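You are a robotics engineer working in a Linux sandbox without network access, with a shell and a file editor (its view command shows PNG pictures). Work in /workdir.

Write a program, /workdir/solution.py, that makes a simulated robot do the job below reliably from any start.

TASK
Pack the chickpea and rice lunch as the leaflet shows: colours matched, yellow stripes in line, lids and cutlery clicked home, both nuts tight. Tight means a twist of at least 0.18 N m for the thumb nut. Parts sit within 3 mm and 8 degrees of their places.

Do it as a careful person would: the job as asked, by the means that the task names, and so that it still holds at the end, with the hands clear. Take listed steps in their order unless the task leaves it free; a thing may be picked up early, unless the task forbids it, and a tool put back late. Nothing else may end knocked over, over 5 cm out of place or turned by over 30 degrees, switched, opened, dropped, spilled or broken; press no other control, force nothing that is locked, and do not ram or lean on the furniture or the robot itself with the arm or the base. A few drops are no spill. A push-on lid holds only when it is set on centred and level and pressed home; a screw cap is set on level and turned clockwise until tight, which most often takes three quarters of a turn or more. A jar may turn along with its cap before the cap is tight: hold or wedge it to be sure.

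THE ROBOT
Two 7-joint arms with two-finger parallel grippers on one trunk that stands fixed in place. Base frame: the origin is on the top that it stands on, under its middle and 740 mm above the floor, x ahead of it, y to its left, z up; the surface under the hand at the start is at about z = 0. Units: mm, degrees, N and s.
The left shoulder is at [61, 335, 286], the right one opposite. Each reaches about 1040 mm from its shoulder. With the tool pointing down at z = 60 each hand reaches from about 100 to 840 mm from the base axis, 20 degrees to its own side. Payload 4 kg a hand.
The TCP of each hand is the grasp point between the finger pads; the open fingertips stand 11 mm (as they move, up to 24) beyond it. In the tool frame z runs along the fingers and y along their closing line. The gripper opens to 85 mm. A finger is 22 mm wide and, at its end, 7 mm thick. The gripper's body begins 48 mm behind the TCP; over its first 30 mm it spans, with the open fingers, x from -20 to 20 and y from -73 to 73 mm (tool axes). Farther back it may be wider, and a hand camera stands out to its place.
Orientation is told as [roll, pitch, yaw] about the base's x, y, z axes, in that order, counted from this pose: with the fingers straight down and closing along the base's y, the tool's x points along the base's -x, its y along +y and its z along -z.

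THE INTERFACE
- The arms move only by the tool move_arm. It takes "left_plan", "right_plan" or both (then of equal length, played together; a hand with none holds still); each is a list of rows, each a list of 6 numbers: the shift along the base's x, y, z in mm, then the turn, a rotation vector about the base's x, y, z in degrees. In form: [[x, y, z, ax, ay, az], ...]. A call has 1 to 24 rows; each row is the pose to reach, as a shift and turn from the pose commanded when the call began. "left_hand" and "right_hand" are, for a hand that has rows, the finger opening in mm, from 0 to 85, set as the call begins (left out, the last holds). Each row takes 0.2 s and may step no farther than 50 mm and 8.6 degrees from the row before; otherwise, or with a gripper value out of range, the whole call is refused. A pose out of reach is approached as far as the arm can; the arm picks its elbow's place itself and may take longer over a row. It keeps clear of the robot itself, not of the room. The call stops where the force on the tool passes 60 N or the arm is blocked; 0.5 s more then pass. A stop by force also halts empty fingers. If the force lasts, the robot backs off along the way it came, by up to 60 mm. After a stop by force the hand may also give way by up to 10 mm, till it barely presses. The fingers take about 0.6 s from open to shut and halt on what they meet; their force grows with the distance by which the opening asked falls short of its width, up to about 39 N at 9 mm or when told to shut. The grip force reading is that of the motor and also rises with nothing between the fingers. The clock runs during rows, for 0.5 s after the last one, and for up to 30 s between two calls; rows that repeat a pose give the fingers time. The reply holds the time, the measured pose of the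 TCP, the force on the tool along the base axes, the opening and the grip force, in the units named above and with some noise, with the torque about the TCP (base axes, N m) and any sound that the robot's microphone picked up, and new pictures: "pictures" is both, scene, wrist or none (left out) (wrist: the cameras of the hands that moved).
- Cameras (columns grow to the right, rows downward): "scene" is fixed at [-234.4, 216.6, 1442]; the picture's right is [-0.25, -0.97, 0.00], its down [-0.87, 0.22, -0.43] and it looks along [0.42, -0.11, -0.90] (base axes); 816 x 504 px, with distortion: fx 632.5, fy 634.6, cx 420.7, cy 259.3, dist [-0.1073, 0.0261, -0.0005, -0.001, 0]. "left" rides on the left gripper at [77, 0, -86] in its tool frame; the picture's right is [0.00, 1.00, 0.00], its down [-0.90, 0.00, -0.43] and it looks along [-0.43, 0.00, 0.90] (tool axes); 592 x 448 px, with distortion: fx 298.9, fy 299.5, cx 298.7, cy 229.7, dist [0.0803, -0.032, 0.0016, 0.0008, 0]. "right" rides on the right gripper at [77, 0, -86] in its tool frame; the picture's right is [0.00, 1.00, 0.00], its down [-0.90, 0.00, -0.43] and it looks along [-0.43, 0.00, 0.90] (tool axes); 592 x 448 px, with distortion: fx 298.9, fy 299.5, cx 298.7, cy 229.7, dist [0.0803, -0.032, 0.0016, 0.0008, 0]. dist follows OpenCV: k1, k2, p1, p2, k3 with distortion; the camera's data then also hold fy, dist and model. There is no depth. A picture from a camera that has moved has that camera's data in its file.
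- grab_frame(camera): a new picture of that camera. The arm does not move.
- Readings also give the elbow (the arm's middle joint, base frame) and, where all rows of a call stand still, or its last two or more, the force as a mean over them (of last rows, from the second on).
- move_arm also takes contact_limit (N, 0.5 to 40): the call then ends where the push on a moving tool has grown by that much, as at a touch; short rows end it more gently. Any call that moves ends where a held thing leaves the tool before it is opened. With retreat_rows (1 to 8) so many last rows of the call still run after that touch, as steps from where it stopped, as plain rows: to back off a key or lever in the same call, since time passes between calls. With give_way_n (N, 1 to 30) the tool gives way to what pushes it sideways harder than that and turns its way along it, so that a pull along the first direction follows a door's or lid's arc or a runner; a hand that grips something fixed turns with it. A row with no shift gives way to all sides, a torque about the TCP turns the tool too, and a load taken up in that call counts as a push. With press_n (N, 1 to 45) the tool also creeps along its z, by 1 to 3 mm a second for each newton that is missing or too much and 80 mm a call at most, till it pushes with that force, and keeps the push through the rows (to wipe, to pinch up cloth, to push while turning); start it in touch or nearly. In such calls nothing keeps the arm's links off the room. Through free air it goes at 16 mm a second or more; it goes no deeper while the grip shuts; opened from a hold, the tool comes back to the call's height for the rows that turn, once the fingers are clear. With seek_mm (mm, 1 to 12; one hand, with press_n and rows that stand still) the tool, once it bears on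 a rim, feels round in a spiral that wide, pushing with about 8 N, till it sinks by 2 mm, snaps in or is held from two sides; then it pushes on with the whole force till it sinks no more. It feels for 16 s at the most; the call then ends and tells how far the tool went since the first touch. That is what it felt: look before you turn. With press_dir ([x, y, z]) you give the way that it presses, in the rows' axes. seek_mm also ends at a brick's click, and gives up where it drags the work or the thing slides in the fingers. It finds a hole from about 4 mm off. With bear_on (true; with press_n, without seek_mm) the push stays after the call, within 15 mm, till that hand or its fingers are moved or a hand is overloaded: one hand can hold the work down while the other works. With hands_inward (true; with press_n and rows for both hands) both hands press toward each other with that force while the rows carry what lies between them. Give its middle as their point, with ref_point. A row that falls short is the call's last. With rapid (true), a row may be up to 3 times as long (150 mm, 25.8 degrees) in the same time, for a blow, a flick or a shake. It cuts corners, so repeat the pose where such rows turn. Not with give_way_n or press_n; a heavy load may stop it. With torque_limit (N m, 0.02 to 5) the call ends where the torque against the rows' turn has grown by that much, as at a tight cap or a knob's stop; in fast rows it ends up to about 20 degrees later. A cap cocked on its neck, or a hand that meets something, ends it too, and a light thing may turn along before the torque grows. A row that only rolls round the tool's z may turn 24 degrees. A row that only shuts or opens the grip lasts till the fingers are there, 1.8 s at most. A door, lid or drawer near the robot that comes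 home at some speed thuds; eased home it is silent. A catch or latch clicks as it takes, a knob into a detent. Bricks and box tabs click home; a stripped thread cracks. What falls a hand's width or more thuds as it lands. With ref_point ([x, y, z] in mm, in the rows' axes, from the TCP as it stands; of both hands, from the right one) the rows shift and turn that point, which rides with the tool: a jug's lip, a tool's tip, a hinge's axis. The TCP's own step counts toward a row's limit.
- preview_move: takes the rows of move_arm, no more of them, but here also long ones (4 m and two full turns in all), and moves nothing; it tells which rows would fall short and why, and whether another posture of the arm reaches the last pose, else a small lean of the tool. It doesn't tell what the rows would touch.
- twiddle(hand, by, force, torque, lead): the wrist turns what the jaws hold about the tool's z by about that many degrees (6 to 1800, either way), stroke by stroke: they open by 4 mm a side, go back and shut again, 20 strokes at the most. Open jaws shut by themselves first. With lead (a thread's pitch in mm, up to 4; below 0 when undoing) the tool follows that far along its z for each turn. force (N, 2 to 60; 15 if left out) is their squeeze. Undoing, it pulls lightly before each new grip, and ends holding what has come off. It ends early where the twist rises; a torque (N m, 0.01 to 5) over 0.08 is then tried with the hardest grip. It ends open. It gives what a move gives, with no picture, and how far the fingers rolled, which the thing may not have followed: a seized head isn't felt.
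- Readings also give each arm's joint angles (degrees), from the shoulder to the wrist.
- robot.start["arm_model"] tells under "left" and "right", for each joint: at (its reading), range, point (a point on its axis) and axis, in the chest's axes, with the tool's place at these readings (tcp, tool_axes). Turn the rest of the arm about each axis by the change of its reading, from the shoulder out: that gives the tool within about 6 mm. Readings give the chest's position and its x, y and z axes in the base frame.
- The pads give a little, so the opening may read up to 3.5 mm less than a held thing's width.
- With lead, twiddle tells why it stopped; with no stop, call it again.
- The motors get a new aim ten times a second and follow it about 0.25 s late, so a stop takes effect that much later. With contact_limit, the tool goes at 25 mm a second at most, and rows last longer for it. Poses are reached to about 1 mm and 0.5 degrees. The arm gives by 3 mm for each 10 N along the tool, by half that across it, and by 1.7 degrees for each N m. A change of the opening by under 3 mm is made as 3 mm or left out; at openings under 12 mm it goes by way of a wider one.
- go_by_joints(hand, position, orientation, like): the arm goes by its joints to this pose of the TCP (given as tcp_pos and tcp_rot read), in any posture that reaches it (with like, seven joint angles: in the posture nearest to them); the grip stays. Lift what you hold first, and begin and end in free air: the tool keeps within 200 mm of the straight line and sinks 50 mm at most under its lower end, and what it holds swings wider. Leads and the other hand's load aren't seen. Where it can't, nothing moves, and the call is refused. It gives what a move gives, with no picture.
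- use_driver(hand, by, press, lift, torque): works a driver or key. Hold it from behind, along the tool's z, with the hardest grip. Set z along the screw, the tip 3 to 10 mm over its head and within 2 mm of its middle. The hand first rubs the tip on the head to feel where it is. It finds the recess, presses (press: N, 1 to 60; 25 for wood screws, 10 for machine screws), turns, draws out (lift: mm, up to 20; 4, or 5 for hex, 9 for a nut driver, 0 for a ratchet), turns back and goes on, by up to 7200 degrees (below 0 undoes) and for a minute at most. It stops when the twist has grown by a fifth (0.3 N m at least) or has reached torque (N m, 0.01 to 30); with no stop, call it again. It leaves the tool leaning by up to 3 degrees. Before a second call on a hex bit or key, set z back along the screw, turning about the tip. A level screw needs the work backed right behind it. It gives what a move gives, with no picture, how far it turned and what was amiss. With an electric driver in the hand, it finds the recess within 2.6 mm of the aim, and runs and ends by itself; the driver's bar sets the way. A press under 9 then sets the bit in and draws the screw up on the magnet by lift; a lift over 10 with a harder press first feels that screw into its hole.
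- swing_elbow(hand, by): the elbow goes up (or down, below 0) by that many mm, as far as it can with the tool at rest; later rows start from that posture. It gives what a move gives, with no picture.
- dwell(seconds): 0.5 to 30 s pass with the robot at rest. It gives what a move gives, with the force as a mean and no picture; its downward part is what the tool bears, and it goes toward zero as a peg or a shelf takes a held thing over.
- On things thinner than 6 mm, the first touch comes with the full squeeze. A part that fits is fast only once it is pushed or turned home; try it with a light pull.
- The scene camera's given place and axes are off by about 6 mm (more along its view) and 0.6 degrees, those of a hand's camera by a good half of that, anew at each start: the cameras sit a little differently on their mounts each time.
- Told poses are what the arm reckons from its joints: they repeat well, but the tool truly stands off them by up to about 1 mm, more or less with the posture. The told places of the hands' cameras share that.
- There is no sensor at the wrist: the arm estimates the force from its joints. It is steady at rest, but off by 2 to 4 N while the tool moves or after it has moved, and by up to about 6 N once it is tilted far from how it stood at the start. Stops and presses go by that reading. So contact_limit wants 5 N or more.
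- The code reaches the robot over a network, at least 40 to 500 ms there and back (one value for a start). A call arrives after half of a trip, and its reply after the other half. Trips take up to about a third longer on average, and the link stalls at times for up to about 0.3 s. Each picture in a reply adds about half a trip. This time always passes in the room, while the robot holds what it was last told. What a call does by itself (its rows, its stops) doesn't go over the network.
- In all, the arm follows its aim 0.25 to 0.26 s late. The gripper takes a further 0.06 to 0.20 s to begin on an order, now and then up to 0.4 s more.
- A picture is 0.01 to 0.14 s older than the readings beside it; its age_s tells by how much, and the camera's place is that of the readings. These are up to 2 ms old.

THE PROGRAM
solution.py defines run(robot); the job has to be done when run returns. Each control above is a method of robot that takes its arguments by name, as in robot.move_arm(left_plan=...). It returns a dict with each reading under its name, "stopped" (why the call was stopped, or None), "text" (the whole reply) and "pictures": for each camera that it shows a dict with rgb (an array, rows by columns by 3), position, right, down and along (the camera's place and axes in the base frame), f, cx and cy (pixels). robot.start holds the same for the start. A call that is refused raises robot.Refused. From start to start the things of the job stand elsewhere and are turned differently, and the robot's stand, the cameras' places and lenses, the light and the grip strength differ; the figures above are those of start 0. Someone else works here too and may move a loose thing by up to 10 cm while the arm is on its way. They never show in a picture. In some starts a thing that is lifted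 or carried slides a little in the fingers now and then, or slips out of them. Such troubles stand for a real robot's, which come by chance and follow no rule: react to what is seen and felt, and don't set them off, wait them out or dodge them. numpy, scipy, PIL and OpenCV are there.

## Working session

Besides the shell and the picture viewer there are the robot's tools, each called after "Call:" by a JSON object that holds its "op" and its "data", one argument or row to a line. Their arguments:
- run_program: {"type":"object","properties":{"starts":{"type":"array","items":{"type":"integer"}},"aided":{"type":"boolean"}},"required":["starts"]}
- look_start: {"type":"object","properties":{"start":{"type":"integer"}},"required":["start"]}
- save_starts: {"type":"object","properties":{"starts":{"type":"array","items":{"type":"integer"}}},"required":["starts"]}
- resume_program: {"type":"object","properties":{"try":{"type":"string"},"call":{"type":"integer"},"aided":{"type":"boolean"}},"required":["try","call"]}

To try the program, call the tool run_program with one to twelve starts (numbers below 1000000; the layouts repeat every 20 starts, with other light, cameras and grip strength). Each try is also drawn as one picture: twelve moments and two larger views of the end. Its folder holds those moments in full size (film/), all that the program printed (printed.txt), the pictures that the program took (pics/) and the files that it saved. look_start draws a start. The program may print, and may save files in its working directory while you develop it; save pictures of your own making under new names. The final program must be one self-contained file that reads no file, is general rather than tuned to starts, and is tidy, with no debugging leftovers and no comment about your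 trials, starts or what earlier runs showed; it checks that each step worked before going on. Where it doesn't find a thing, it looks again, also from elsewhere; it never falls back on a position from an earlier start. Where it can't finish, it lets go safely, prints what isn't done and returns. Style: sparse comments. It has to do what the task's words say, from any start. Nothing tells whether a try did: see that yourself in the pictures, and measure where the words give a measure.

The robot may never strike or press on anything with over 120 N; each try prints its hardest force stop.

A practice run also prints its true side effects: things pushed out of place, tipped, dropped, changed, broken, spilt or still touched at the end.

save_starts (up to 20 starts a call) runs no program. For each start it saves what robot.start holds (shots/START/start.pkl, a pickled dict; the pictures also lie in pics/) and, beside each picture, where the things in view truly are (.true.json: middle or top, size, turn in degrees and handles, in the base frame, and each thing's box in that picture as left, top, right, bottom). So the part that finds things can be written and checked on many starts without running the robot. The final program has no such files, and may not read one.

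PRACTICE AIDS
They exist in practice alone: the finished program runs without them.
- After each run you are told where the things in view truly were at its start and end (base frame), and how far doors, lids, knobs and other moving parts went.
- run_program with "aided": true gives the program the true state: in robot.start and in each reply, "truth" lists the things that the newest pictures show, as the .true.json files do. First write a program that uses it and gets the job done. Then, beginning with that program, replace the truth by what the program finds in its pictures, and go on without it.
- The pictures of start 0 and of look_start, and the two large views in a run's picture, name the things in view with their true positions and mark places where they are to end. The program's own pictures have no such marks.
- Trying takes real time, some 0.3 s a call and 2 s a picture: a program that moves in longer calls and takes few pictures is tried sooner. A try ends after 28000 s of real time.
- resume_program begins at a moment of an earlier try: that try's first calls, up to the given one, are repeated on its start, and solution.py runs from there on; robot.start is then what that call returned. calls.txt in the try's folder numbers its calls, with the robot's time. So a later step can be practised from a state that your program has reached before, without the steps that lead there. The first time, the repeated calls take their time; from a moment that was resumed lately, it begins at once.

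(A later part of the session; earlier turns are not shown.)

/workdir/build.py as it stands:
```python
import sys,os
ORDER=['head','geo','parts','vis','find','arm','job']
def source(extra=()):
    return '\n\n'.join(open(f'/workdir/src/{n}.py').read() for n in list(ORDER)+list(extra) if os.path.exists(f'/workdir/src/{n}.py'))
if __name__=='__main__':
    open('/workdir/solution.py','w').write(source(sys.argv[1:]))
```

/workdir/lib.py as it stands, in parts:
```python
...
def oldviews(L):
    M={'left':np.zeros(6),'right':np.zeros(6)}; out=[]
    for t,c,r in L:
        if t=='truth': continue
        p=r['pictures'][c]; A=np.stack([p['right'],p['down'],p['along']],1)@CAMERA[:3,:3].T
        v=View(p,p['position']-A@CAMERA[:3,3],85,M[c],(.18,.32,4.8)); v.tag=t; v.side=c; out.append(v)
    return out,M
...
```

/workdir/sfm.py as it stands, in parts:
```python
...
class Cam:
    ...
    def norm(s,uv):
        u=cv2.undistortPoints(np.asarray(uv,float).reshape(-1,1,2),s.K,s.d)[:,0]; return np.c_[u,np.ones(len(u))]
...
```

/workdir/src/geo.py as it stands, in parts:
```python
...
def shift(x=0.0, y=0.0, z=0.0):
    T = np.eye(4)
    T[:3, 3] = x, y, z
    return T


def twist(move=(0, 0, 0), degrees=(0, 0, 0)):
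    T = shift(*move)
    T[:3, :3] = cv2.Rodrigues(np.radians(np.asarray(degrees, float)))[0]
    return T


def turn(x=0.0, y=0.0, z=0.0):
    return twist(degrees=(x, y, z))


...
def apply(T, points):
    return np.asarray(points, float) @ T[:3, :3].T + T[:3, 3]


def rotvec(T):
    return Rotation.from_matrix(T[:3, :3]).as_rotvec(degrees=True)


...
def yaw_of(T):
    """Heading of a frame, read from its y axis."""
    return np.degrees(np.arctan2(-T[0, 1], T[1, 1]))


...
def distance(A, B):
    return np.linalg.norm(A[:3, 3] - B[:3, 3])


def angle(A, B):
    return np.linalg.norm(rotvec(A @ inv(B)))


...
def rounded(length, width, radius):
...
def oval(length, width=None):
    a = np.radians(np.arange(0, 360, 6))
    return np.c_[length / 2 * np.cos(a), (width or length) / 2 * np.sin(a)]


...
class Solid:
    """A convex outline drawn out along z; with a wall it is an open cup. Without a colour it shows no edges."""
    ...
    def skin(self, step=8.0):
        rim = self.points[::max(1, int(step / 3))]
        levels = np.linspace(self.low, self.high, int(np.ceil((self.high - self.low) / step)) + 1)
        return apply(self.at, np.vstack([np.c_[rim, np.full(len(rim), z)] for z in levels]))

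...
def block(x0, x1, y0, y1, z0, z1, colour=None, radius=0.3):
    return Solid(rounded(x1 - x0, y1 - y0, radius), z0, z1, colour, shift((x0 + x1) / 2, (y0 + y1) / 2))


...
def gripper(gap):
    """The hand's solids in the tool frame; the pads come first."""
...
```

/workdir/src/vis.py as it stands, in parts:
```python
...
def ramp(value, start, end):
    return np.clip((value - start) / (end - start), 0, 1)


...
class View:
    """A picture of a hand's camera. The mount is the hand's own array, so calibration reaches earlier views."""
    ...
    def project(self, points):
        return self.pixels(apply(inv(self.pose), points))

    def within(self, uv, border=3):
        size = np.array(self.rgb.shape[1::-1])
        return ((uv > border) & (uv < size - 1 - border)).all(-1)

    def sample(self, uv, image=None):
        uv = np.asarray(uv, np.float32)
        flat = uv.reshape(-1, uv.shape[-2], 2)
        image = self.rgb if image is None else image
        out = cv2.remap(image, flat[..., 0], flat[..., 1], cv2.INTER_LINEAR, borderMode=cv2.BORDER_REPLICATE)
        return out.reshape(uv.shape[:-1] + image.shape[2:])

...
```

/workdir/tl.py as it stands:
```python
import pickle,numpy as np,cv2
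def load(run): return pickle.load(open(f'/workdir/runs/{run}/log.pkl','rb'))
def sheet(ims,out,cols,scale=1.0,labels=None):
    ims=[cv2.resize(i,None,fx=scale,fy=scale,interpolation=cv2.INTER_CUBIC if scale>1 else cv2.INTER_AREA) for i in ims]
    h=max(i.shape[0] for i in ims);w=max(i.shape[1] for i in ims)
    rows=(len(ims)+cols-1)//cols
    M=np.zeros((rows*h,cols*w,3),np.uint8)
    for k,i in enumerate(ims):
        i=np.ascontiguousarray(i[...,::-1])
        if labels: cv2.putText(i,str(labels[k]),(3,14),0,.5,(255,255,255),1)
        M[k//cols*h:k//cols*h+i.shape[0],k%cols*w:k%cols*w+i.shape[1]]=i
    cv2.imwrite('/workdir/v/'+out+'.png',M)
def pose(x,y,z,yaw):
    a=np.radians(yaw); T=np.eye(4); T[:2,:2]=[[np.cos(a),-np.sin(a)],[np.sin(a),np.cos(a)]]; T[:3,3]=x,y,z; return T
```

View /workdir/v/a.png

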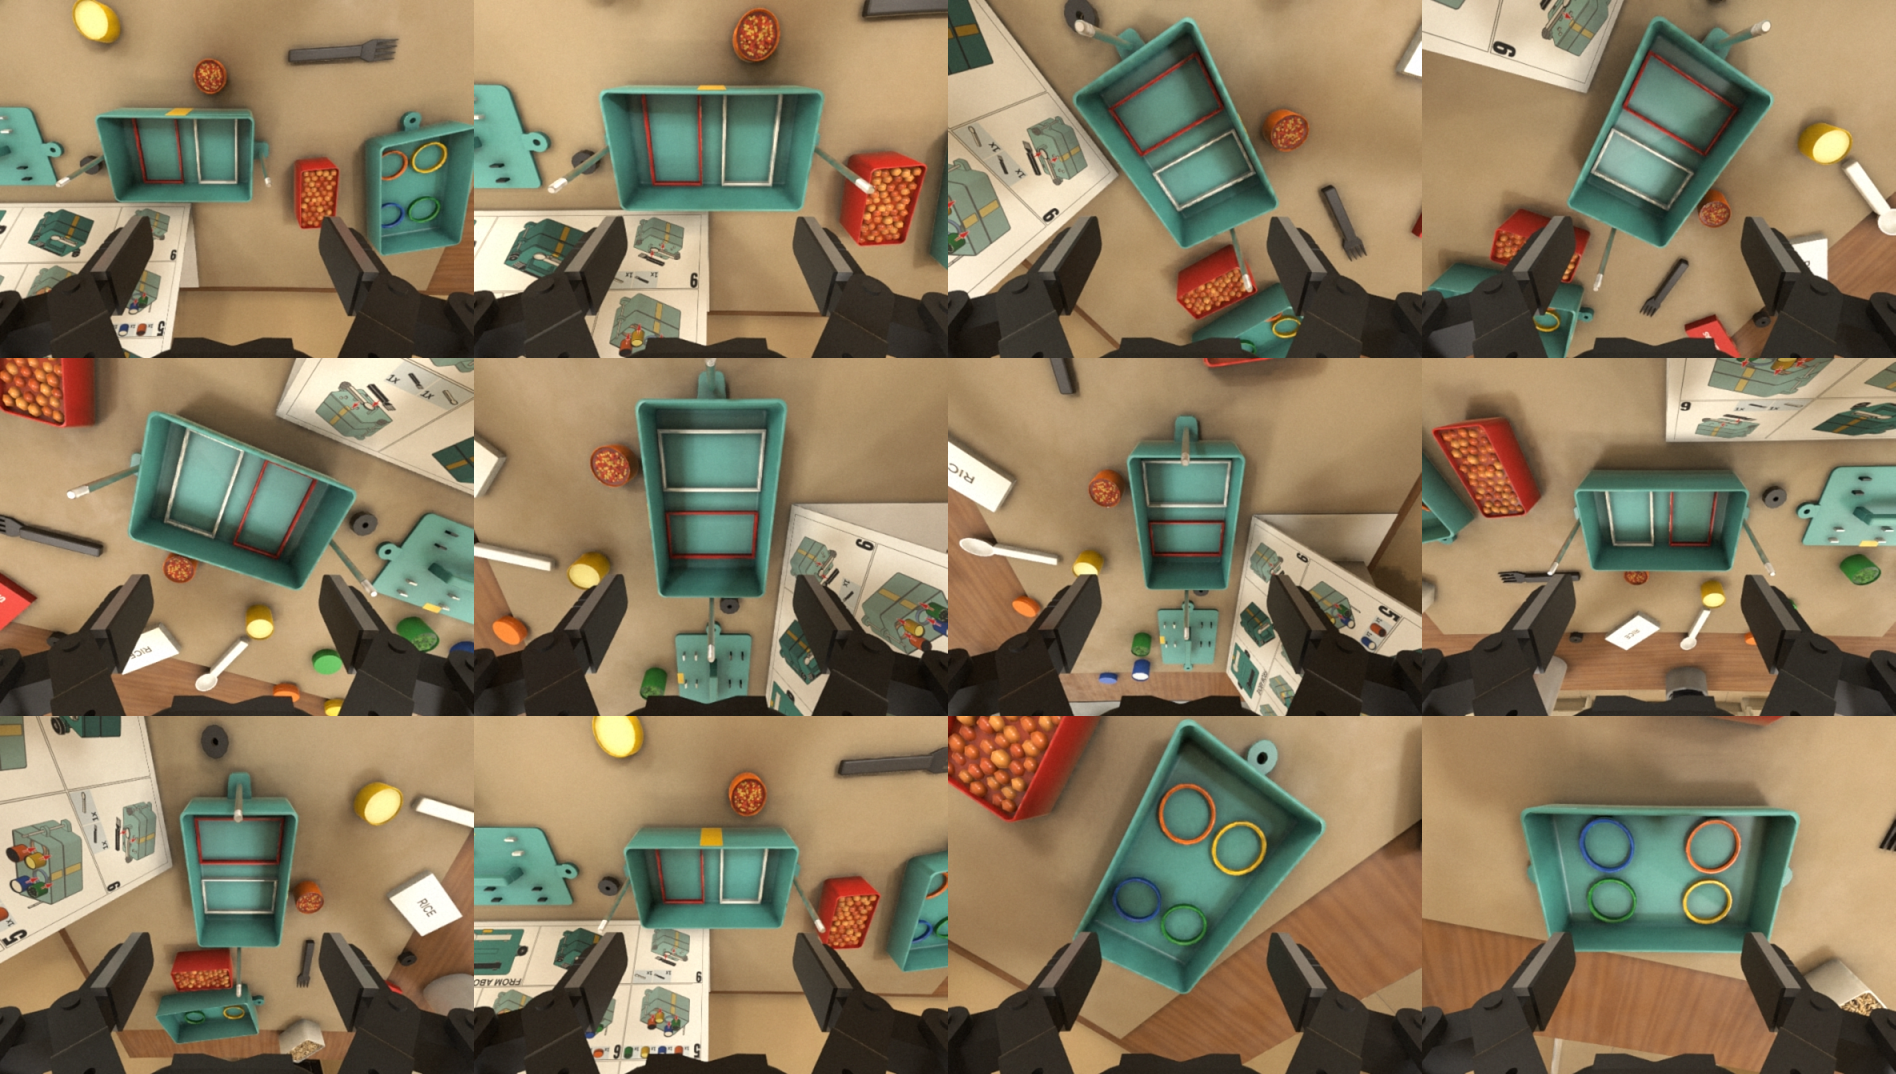

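```bash
cd /workdir; cat > src/parts.py <<'EOF'
# ---------------------------------------------------------------- the parts (origin: middle of the underside)

MAT = 6.0
ROD, ROD_TOP = 106.5, 128.0
DEEP, SHALLOW, FLOOR, PLATE, EAR = 62.0, 44.0, 3.0, 4.0, 7.0
FRAMES = {'white': -42.0, 'red': 42.0}
RINGS = {'orange': (45.0, 26.0), 'blue': (-45.0, 26.0), 'yellow': (45.0, -26.0), 'green': (-45.0, -26.0)}
CLIPS = {'black': 36.0, 'white': -36.0}


def shapes(kind, colour):
    body = rounded(186, 116, 7)
    ends = [shift(-ROD), shift(ROD)]

    def ears(height):
        return [Solid(oval(size), 0, height, 'teal', at, hole=size < 10) for size in (21.4, 7.5) for at in ends]

    if kind == 'deep':
        return ([Solid(body, 0, DEEP, 'teal', wall=2.4, floor=FLOOR)]
                + [Solid(rounded(61, 106, 1), FLOOR, 10, c, shift(x), wall=3.4) for c, x in FRAMES.items()]
                + [Solid(rounded(25, 24.5, 6), 0, 10, 'teal', at) for at in ends]
                + [Solid(oval(5.5), 10, 113.5, None, at) for at in ends]
                + [Solid(oval(5.5), 113.5, ROD_TOP, 'white', at) for at in ends])
    if kind == 'shallow':
        return ([Solid(body, 0, SHALLOW, 'teal', wall=2.4, floor=FLOOR)] + ears(9)
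                + [Solid(oval(46), FLOOR, 9, c, shift(*at), wall=3) for c, at in RINGS.items()])
    if kind == 'cover':
        return ([Solid(body, 0, PLATE, 'teal')] + ears(EAR)
                + [block(-45, 45, -6.5, 6.5, 28, 36, 'teal', 2), block(-43, -33, -6, 6, 4, 28), block(33, 43, -6, 6, 4, 28)]
                + [block(-12, 12, -58, -49, 4, 4.3, 'yellow')]
                + [block(x - 5, x + 5, y + dy - 1.3, y + dy + 1.3, 4, 12, c)
                   for c, y in CLIPS.items() for x in (-55, 8) for dy in (-9, 9)])
    if kind == 'tub':
        return [Solid(rounded(52, 98, 4), 0, 46, colour, wall=1.4, floor=38)]
    if kind == 'lid':
        return [Solid(rounded(57.3, 103.3, 1), 0, 12, colour)]
    if kind == 'pot':
        return [Solid(oval(38), 0, 30, colour, wall=1.2, floor=25)]
    if kind == 'cap':
        return [Solid(oval(42.6), 0, 12, colour)]
    if kind == 'nut':
        return [Solid(oval(26.5), 0, 15, colour), Solid(oval(6.3), 0, 15, colour, hole=True)]
    if kind == 'spoon':
        return [block(-65, 24, -7, 7, 0, 10, colour, 2), Solid(oval(43, 29), 5, 9, colour, shift(43.5))]
    return [block(-65, 22, -6.7, 6.7, 0, 10, colour, 2),
            Solid([(20, -6), (34, -11.5), (65, -11.5), (65, 11.5), (34, 11.5), (20, 6)], 2, 5, colour)]


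class Part:
    def __init__(self, kind, colour):
        self.kind, self.colour = kind, colour
        self.name = kind if colour == 'teal' or kind in ('nut', 'fork', 'spoon') else f'{colour} {kind}'
        self.solids = shapes(kind, colour)
        self.pose = None
EOF
cat > t2.py <<'EOF'
from lib import *
ims=[]
for st in (3,6,15):
    L=load(f'004_start{st}'); V,M=oldviews(L); V=[v for v in V if v.tag=='survey']
    X,Y=np.meshgrid(np.arange(720,60,-2.),np.arange(780,-520,-2.),indexing='ij')
    P=np.stack([X,Y,X*0+6],-1); acc=[]
    for v in V:
        m=np.ones(v.rgb.shape[:2],np.float32)
        for s in gripper(v.gap)[:9]:
            u=v.project(apply(v.tool,s.skin(3))); cv2.fillConvexPoly(m,cv2.convexHull(np.round(u).astype(np.int32)),0)
        m=cv2.erode(m,np.ones((11,11)))
        uv=v.project(P); w=v.within(uv)*v.sample(uv,m)
        c=v.sample(uv)*np.exp(4.8-v.mat[2]); c[w<.5]=np.nan; acc.append(c)
    a=np.array(acc); ims.append(np.nan_to_num(np.nanmedian(a,0)).clip(0,255).astype(np.uint8)); ims.append(np.nan_to_num(np.nanmin(a,0)).clip(0,255).astype(np.uint8))
sheet(ims,'a',2,1.3)
EOF
python3 t2.py 2>/dev/null
```

```text
(no output)
```

View /workdir/v/a.png

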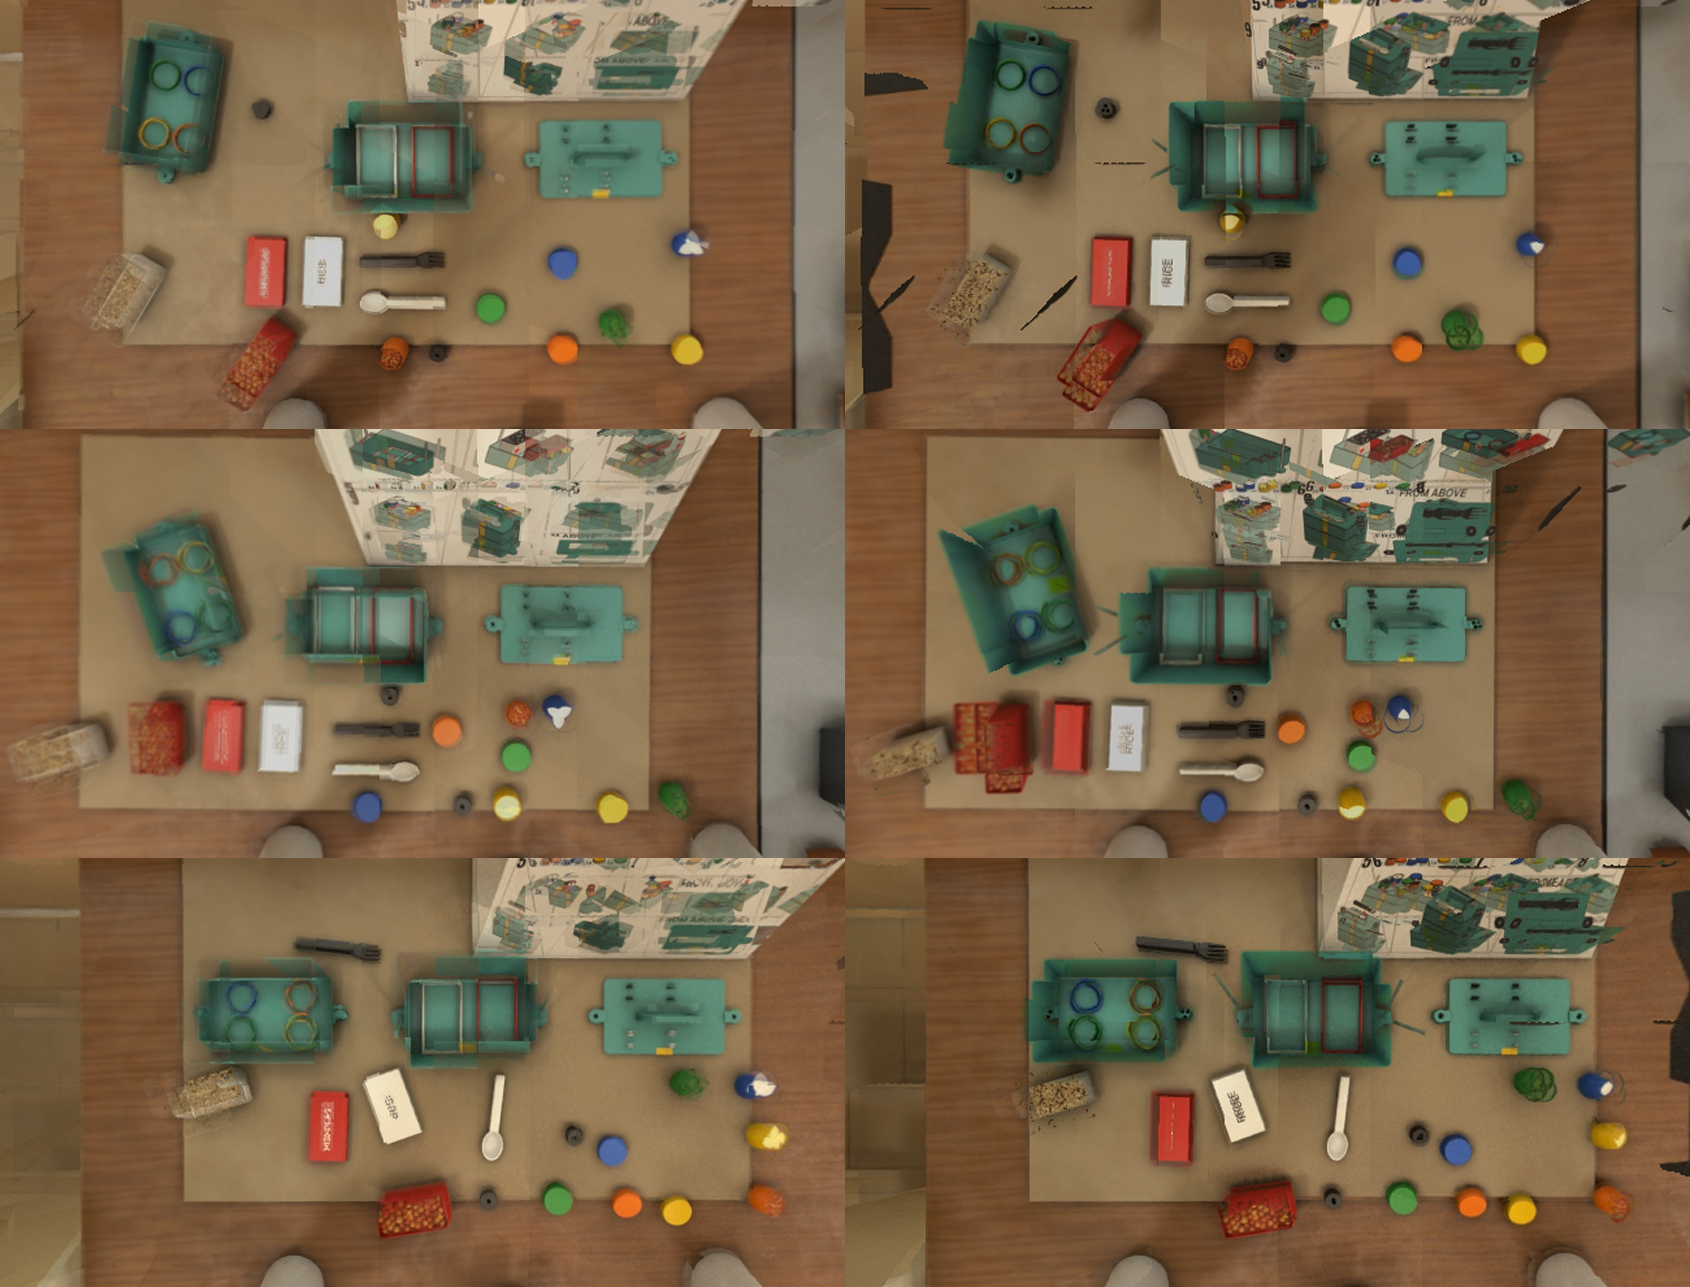

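```bash
cd /workdir; python3 - <<'EOF'
import json,glob,numpy as np,pickle
for s in range(20):
    T={}
    for f in glob.glob(f'shots/{s}/pics/*.true.json'):
        for t in json.load(open(f))['things']: T[t['name']]=t
    out=[]
    for n,t in T.items():
        x,y,z=t['centre']; dl=np.hypot(x-61,y-335); dr=np.hypot(x-61,y+335)
        if min(dl,dr)<240 and ('tub' in n or 'pot' in n or 'lunch' in n or 'nut' in n): out.append(f"{n.replace('chickpea','ck').replace(' pot cap','C').replace(' pot','P')}({x:.0f},{y:.0f},{t['yaw']:.0f}) {dl:.0f}/{dr:.0f}")
    d=T.get('deep lunch tier')
    print(s,d and (d['centre'][:2],d['foot_top_z'][0]),'; '.join(out))
st=pickle.load(open('shots/3/start.pkl','rb')); print(json.dumps(st['arm_model']['left']))
EOF
```

```text
0 ([473.0, 60.0], 6.0) ck tub lid(218,320,-121) 158/674; yellowC(178,-234,119) 581/155; blueC(281,-397,151) 764/229; orangeC(183,-133,-23) 484/236
1 ([473.0, 160.0], 6.0) ck tub(237,468,-83) 221/822; lemonP(284,270,123) 232/645; lunch spoon(208,178,7) 215/534
2 ([473.0, 160.0], 6.0) ck tub(195,458,15) 182/804; chiliP(275,-293,86) 663/218; rice tub lid(187,354,90) 127/700; ck tub lid(242,268,-106) 193/630; greenC(178,-198,-149) 546/180; blueC(198,-275,153) 625/150; lunch spoon(220,183,-168) 220/542
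3 ([473.0, 160.0], 6.0) ck tub(181,373,54) 126/718; chiliP(182,175,-3) 201/524; yellowC(184,-272,-82) 619/138
4 ([464.0, 151.0], 6.0) rice tub lid(187,306,-35) 129/653; greenC(182,-171,-45) 520/204; yellowC(276,-302,75) 672/218; lunch spoon(213,155,-31) 236/513
5 ([473.0, 160.0], 6.0) yogurtP(178,-240,178) 587/151; chiliP(177,221,-137) 163/568; orangeC(243,-302,-166) 662/185
6 ([415.0, 217.0], 6.0) cilantroP(152,-253,-8) 595/122; rice tub lid(248,343,-92) 187/703; ck tub lid(248,431,-92) 210/788; yellowC(137,-158,69) 499/193; blueC(141,212,166) 147/553; lunch spoon(196,199,-90) 192/551
7 ([473.0, 160.0], 6.0) ck tub lid(179,392,100) 131/737; yellowC(197,-250,-104) 601/160
8 ([475.0, 191.0], 6.0) chiliP(219,-298,-124) 652/162; rice tub lid(179,201,7) 179/549; ck tub lid(181,447,-84) 164/791
9 ([473.0, 160.0], 6.0) ck tub(182,305,51) 125/651; chiliP(178,-158,138) 507/212; yellowC(240,-254,104) 616/196
10 ([472.0, 160.0], 6.0) ck tub(200,470,-113) 194/817; chiliP(262,-254,-107) 622/217; yellowC(187,-191,132) 541/191; lunch spoon(221,196,35) 212/555
11 ([423.0, 110.0], 6.0) ck tub(255,410,-88) 208/770; cilantroP(235,-309,8) 667/176; lemonP(247,-206,122) 572/226; ck tub lid(255,323,-92) 194/686; greenC(143,-302,1) 642/88; yellowC(177,-216,111) 563/166; orangeC(137,-132,-14) 473/217; lunch spoon(133,196,-102) 157/536
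12 ([473.0, 160.0], 6.0) ck tub(172,220,8) 160/566; yogurtP(297,-296,81) 674/239; ck tub lid(266,392,-4) 213/755; yellowC(188,-298,-16) 646/132; orangeC(176,-164,-51) 512/206
13 ([473.0, 160.0], 6.0) yogurtP(173,-190,-143) 537/183; rice tub lid(179,227,-87) 160/574; orangeC(231,-267,-21) 626/183
14 ([473.0, 160.0], 6.0) yogurtP(255,-204,137) 573/234; rice tub lid(187,249,-13) 153/597; greenC(187,-262,-81) 610/146; lunch spoon(255,246,-91) 213/613
15 ([473.0, 60.0], 6.0) ck tub(186,138,-170) 233/489; lemonP(292,-390,-171) 761/237; chiliP(194,-394,97) 741/145; yellowC(175,-260,5) 606/136; orangeC(186,-183,109) 533/197
16 ([473.0, 110.0], 6.0) ck tub(184,411,153) 145/756; yogurtP(193,-169,-84) 521/212; yellowC(238,-337,58) 695/177; orangeC(260,-201,-90) 572/240
17 ([463.0, 182.0], 6.0) rice tub lid(292,302,-90) 233/678; ck tub lid(290,390,-90) 236/760; yellowC(271,-243,25) 615/229; lunch spoon(189,188,-144) 195/538
18 ([473.0, 160.0], 6.0) yogurtP(210,-305,-145) 657/152; ck tub lid(179,337,64) 118/682; yellowC(295,-296,168) 673/237; blueC(181,152,-130) 219/502
19 ([468.0, 100.0], 6.0) ck tub(172,501,-162) 200/843; yogurtP(181,-170,1) 519/204; ck tub lid(179,184,3) 192/532; greenC(180,-394,94) 739/133; yellowC(270,-276,55) 646/217
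{"at": [-9.01, 16.97, -44.7, 82.53, 11.9, 85.35, 144.61], "range": [[-175.0, 175.0], [-126.0, 126.0], [-175.0, 175.0], [2.0, 145.0], [-175.0, 175.0], [-117.0, 117.0], [-175.0, 175.0]], "point": [[60.0, 330.0, -128.3], [59.2, 335.3, 0.0], [118.8, 351.2, 201.3], [175.9, 355.7, 403.8], [341.7, 230.2, 388.2], [427.7, 168.9, 379.5], [427.6, 168.8, 212.1]], "axis": [[0.0, 0.0, -1.0], [-0.1565, 0.9877, 0.0], [0.2882, 0.0457, 0.9565], [0.5533, 0.8073, -0.2053], [0.8124, -0.5774, -0.0813], [0.5794, 0.8151, 0.0002], [0.0, 0.0002, -1.0]], "slides": [false, false, false, false, false, false, false], "tcp": [427.6, 168.8, 70.0], "tool_axes": [[-1.0, 0.0002, 0.0], [0.0002, 1.0, 0.0002], [0.0, 0.0002, -1.0]]}
```

```bash
cd /workdir; cat > src/arm.py <<'EOF'
# ---------------------------------------------------------------- the arms

DOWN = np.diag([-1.0, 1, -1, 1])
WRIST, NEAR, FAR = 310.0, 275.0, 712.0


class Trouble(Exception):
    """A step did not go as planned."""


def tool(x, y, z, yaw, pitch=0.0):
    return shift(x, y, z) @ turn(z=yaw) @ turn(y=pitch) @ DOWN


def raised(pose, by):
    return shift(z=by) @ pose


def between(A, B, share):
    step = twist(degrees=share * rotvec(B @ inv(A))) @ A
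    step[:3, 3] = A[:3, 3] + share * (B[:3, 3] - A[:3, 3])
    return step


def paced(poses, step=42.0, swing=7.5):
    """Rows along a path that start and end softly."""
    cost = np.cumsum([0] + [max(distance(A, B) / step, angle(A, B) / swing, 1e-6) for A, B in zip(poses, poses[1:])])
    count = int(np.ceil(1.4 * cost[-1]))
    time = np.arange(1, count + 1) / count
    places = np.interp(cost[-1] * (time - 0.4 * np.sin(2 * np.pi * time) / (2 * np.pi)), cost, np.arange(len(poses)))
    starts = np.minimum(places.astype(int), len(poses) - 2)
    return [between(poses[k], poses[k + 1], p - k) for k, p in zip(starts, places)]


class Hand:
    """One arm: the pose last commanded, its camera's mount and what it holds."""

    def __init__(self, robot, side):
        self.robot, self.side = robot, side
        self.sign = 1 if side == 'left' else -1
        self.shoulder = np.array([61, 335 * self.sign, 286.0])
        self.park = tool(300, 335 * self.sign + (230 if side == 'left' else -130), 340, 180 - 45 * self.sign)
        self.mount = np.zeros(6)
        self.mat = np.array([0.18, 0.32, 4.8])
        self.load = self.hold = None
        self.take(robot.start, moved=True)
        self.opening = 85.0

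    def take(self, reply, moved=False):
        self.reply = reply
        self.pose = shift(*self.read('tcp_pos'))
        self.pose[:3, :3] = Rotation.from_euler('xyz', self.read('tcp_rot'), degrees=True).as_matrix() @ DOWN[:3, :3]
        if moved:
            self.aim = self.pose

    def read(self, name):
        return self.reply[f'{self.side}_{name}']

    def polar(self, pose):
        """The wrist's distance and bearing from the shoulder, the TCP's height, the hand's roll and its lean."""
        out = apply(pose, (0, 0, -WRIST)) - self.shoulder
        bearing, yaw = np.degrees(np.arctan2(out[1], out[0])), yaw_of(pose)
        return np.r_[np.hypot(*out[:2]), bearing, pose[2, 3], (yaw - bearing) % 360, rotvec(turn(z=-yaw) @ pose @ DOWN)]

    def from_polar(self, polar):
        """The pose with these figures, drawn into reach."""
        radius, bearing, z, roll = polar[:4]
        pose = turn(z=bearing + roll) @ twist(degrees=polar[4:]) @ DOWN
        back = -WRIST * pose[:3, 2]
        rise = z + back[2] - self.shoulder[2]
        radius = np.clip(radius, np.sqrt(max(NEAR ** 2 - rise ** 2, 170 ** 2)), np.sqrt(FAR ** 2 - rise ** 2))
        pose[:2, 3] = self.shoulder[:2] + radius * np.array([np.cos(np.radians(bearing)), np.sin(np.radians(bearing))]) - back[:2]
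        pose[2, 3] = z
        return pose

    def strain(self, pose):
        """How awkward a pose is for the arm; infinite out of its reach."""
        span = np.linalg.norm(apply(pose, (0, 0, -WRIST)) - self.shoulder)
        roll = abs(self.polar(pose)[3] - 180)
        if not NEAR <= span <= FAR or roll > 160:
            return np.inf
        return 2 * ramp(span, 370, NEAR) ** 2 + ramp(span, 660, FAR) + 2 * ramp(roll, 120, 160) ** 2

    def route(self, goal, height):
        """Up to the height, round the shoulder and down to the goal."""
        a, b = self.polar(self.aim), self.polar(goal)
        up, over = a.copy(), b.copy()
        up[2], over[2] = max(height, a[2]), max(height, b[2])
        poses = [self.aim]
        for start, end in ((a, up), (up, over), (over, b)):
            count = int(np.ceil(np.max(np.abs(end - start) / (25, 3, 25, 10, 4, 4, 4))))
            poses += [self.from_polar(start + (end - start) * (k + 1) / count) for k in range(count)]
        return poses + [goal]

    def rows(self, poses):
        return [[float(v) for v in np.r_[p[:3, 3] - self.aim[:3, 3], rotvec(p @ inv(self.aim))]] for p in poses]

    def play(self, poses, opening=None, pictures=None, **options):
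        """Runs through the poses; tells why the arm stopped early, if it did."""
        if opening is not None:
            self.opening = options[f'{self.side}_hand'] = float(np.clip(opening, 0, 85))
        for k in range(0, len(poses), 20):
            if pictures and k + 20 >= len(poses):
                options['pictures'] = pictures
            self.take(self.robot.move_arm(**{f'{self.side}_plan': self.rows(poses[k:k + 20])}, **options))
            self.aim = poses[k:k + 20][-1]
            if self.reply['stopped']:
                self.aim = self.pose
                return self.reply['stopped']
        return None

    def follow(self, path, opening=None, look=False, step=42.0):
        """Moves through free air."""
        poses = paced(path, step)
        stopped = self.play(poses + poses[-1:] * (2 * look), opening, 'wrist' if look else None)
        if stopped or distance(self.pose, self.aim) > 5 or angle(self.pose, self.aim) > 3:
            self.aim = self.pose
            raise Trouble(f'the {self.side} arm did not get through ({stopped or "it fell short"})')
        return self.view() if look else None

    def go(self, goal, opening=None, look=False, step=42.0):
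        return self.follow([self.aim, goal], opening, look, step)

    def view(self):
        view = View(self.reply['pictures'][self.side], self.pose[:3, 3], self.read('finger_gap'), self.mount, self.mat)
        self.mat = view.mat
        return view

    def unwind(self):
        """Takes up the posture with the elbow high and every joint far from its limits."""
        if self.aim[2, 3] < 360:
            polar = self.polar(self.aim)
            polar[2] = 370
            self.play(paced([self.aim, self.from_polar(polar)]))
        pose = tool(330, 335 * self.sign + 70, 350, 90 * self.sign)
        self.take(self.robot.go_by_joints(hand=self.side, position=[float(v) for v in pose[:3, 3]],
                                          orientation=[0, 0, 90 * self.sign],
                                          like=[-14, 0, 0, 100, 0, 80, 90 + 14 * self.sign]))
        self.aim = pose
EOF
cat > src/x_survey.py <<'EOF'
import pickle
SURVEY = {'left': [(330, 580), (540, 450), (300, 350), (300, 120), (540, 200)], 'right': [(300, -260), (540, -180), (540, 70), (300, -40)]}
def run(robot):
    hands={s:Hand(robot,s) for s in ('left','right')}; out=[]; log=[]
    for s in ('right','left'):
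        h=hands[s]; h.unwind(); h.follow(h.route(h.park,340))
    for s,h in hands.items():
        for x,y in SURVEY[s]:
            v=h.follow(h.route(tool(x,y,330,90*h.sign),330),look=True)
            out.append((s,h.reply['pictures'][s],h.pose[:3,3],h.read('finger_gap')))
            log.append(f"{s} {np.round(h.pose[:3,3]-h.aim[:3,3],1)} {np.round(rotvec(h.pose@inv(h.aim)),2)} {h.read('joint angles')} {np.round(h.polar(h.aim)[:4])}")
        h.follow(h.route(h.park,340))
    pickle.dump(out,open('survey.pkl','wb')); open('log.txt','w').write('\n'.join(log))
EOF
python3 build.py x_survey; python3 -c "import solution"
```

```text
(no output)
```

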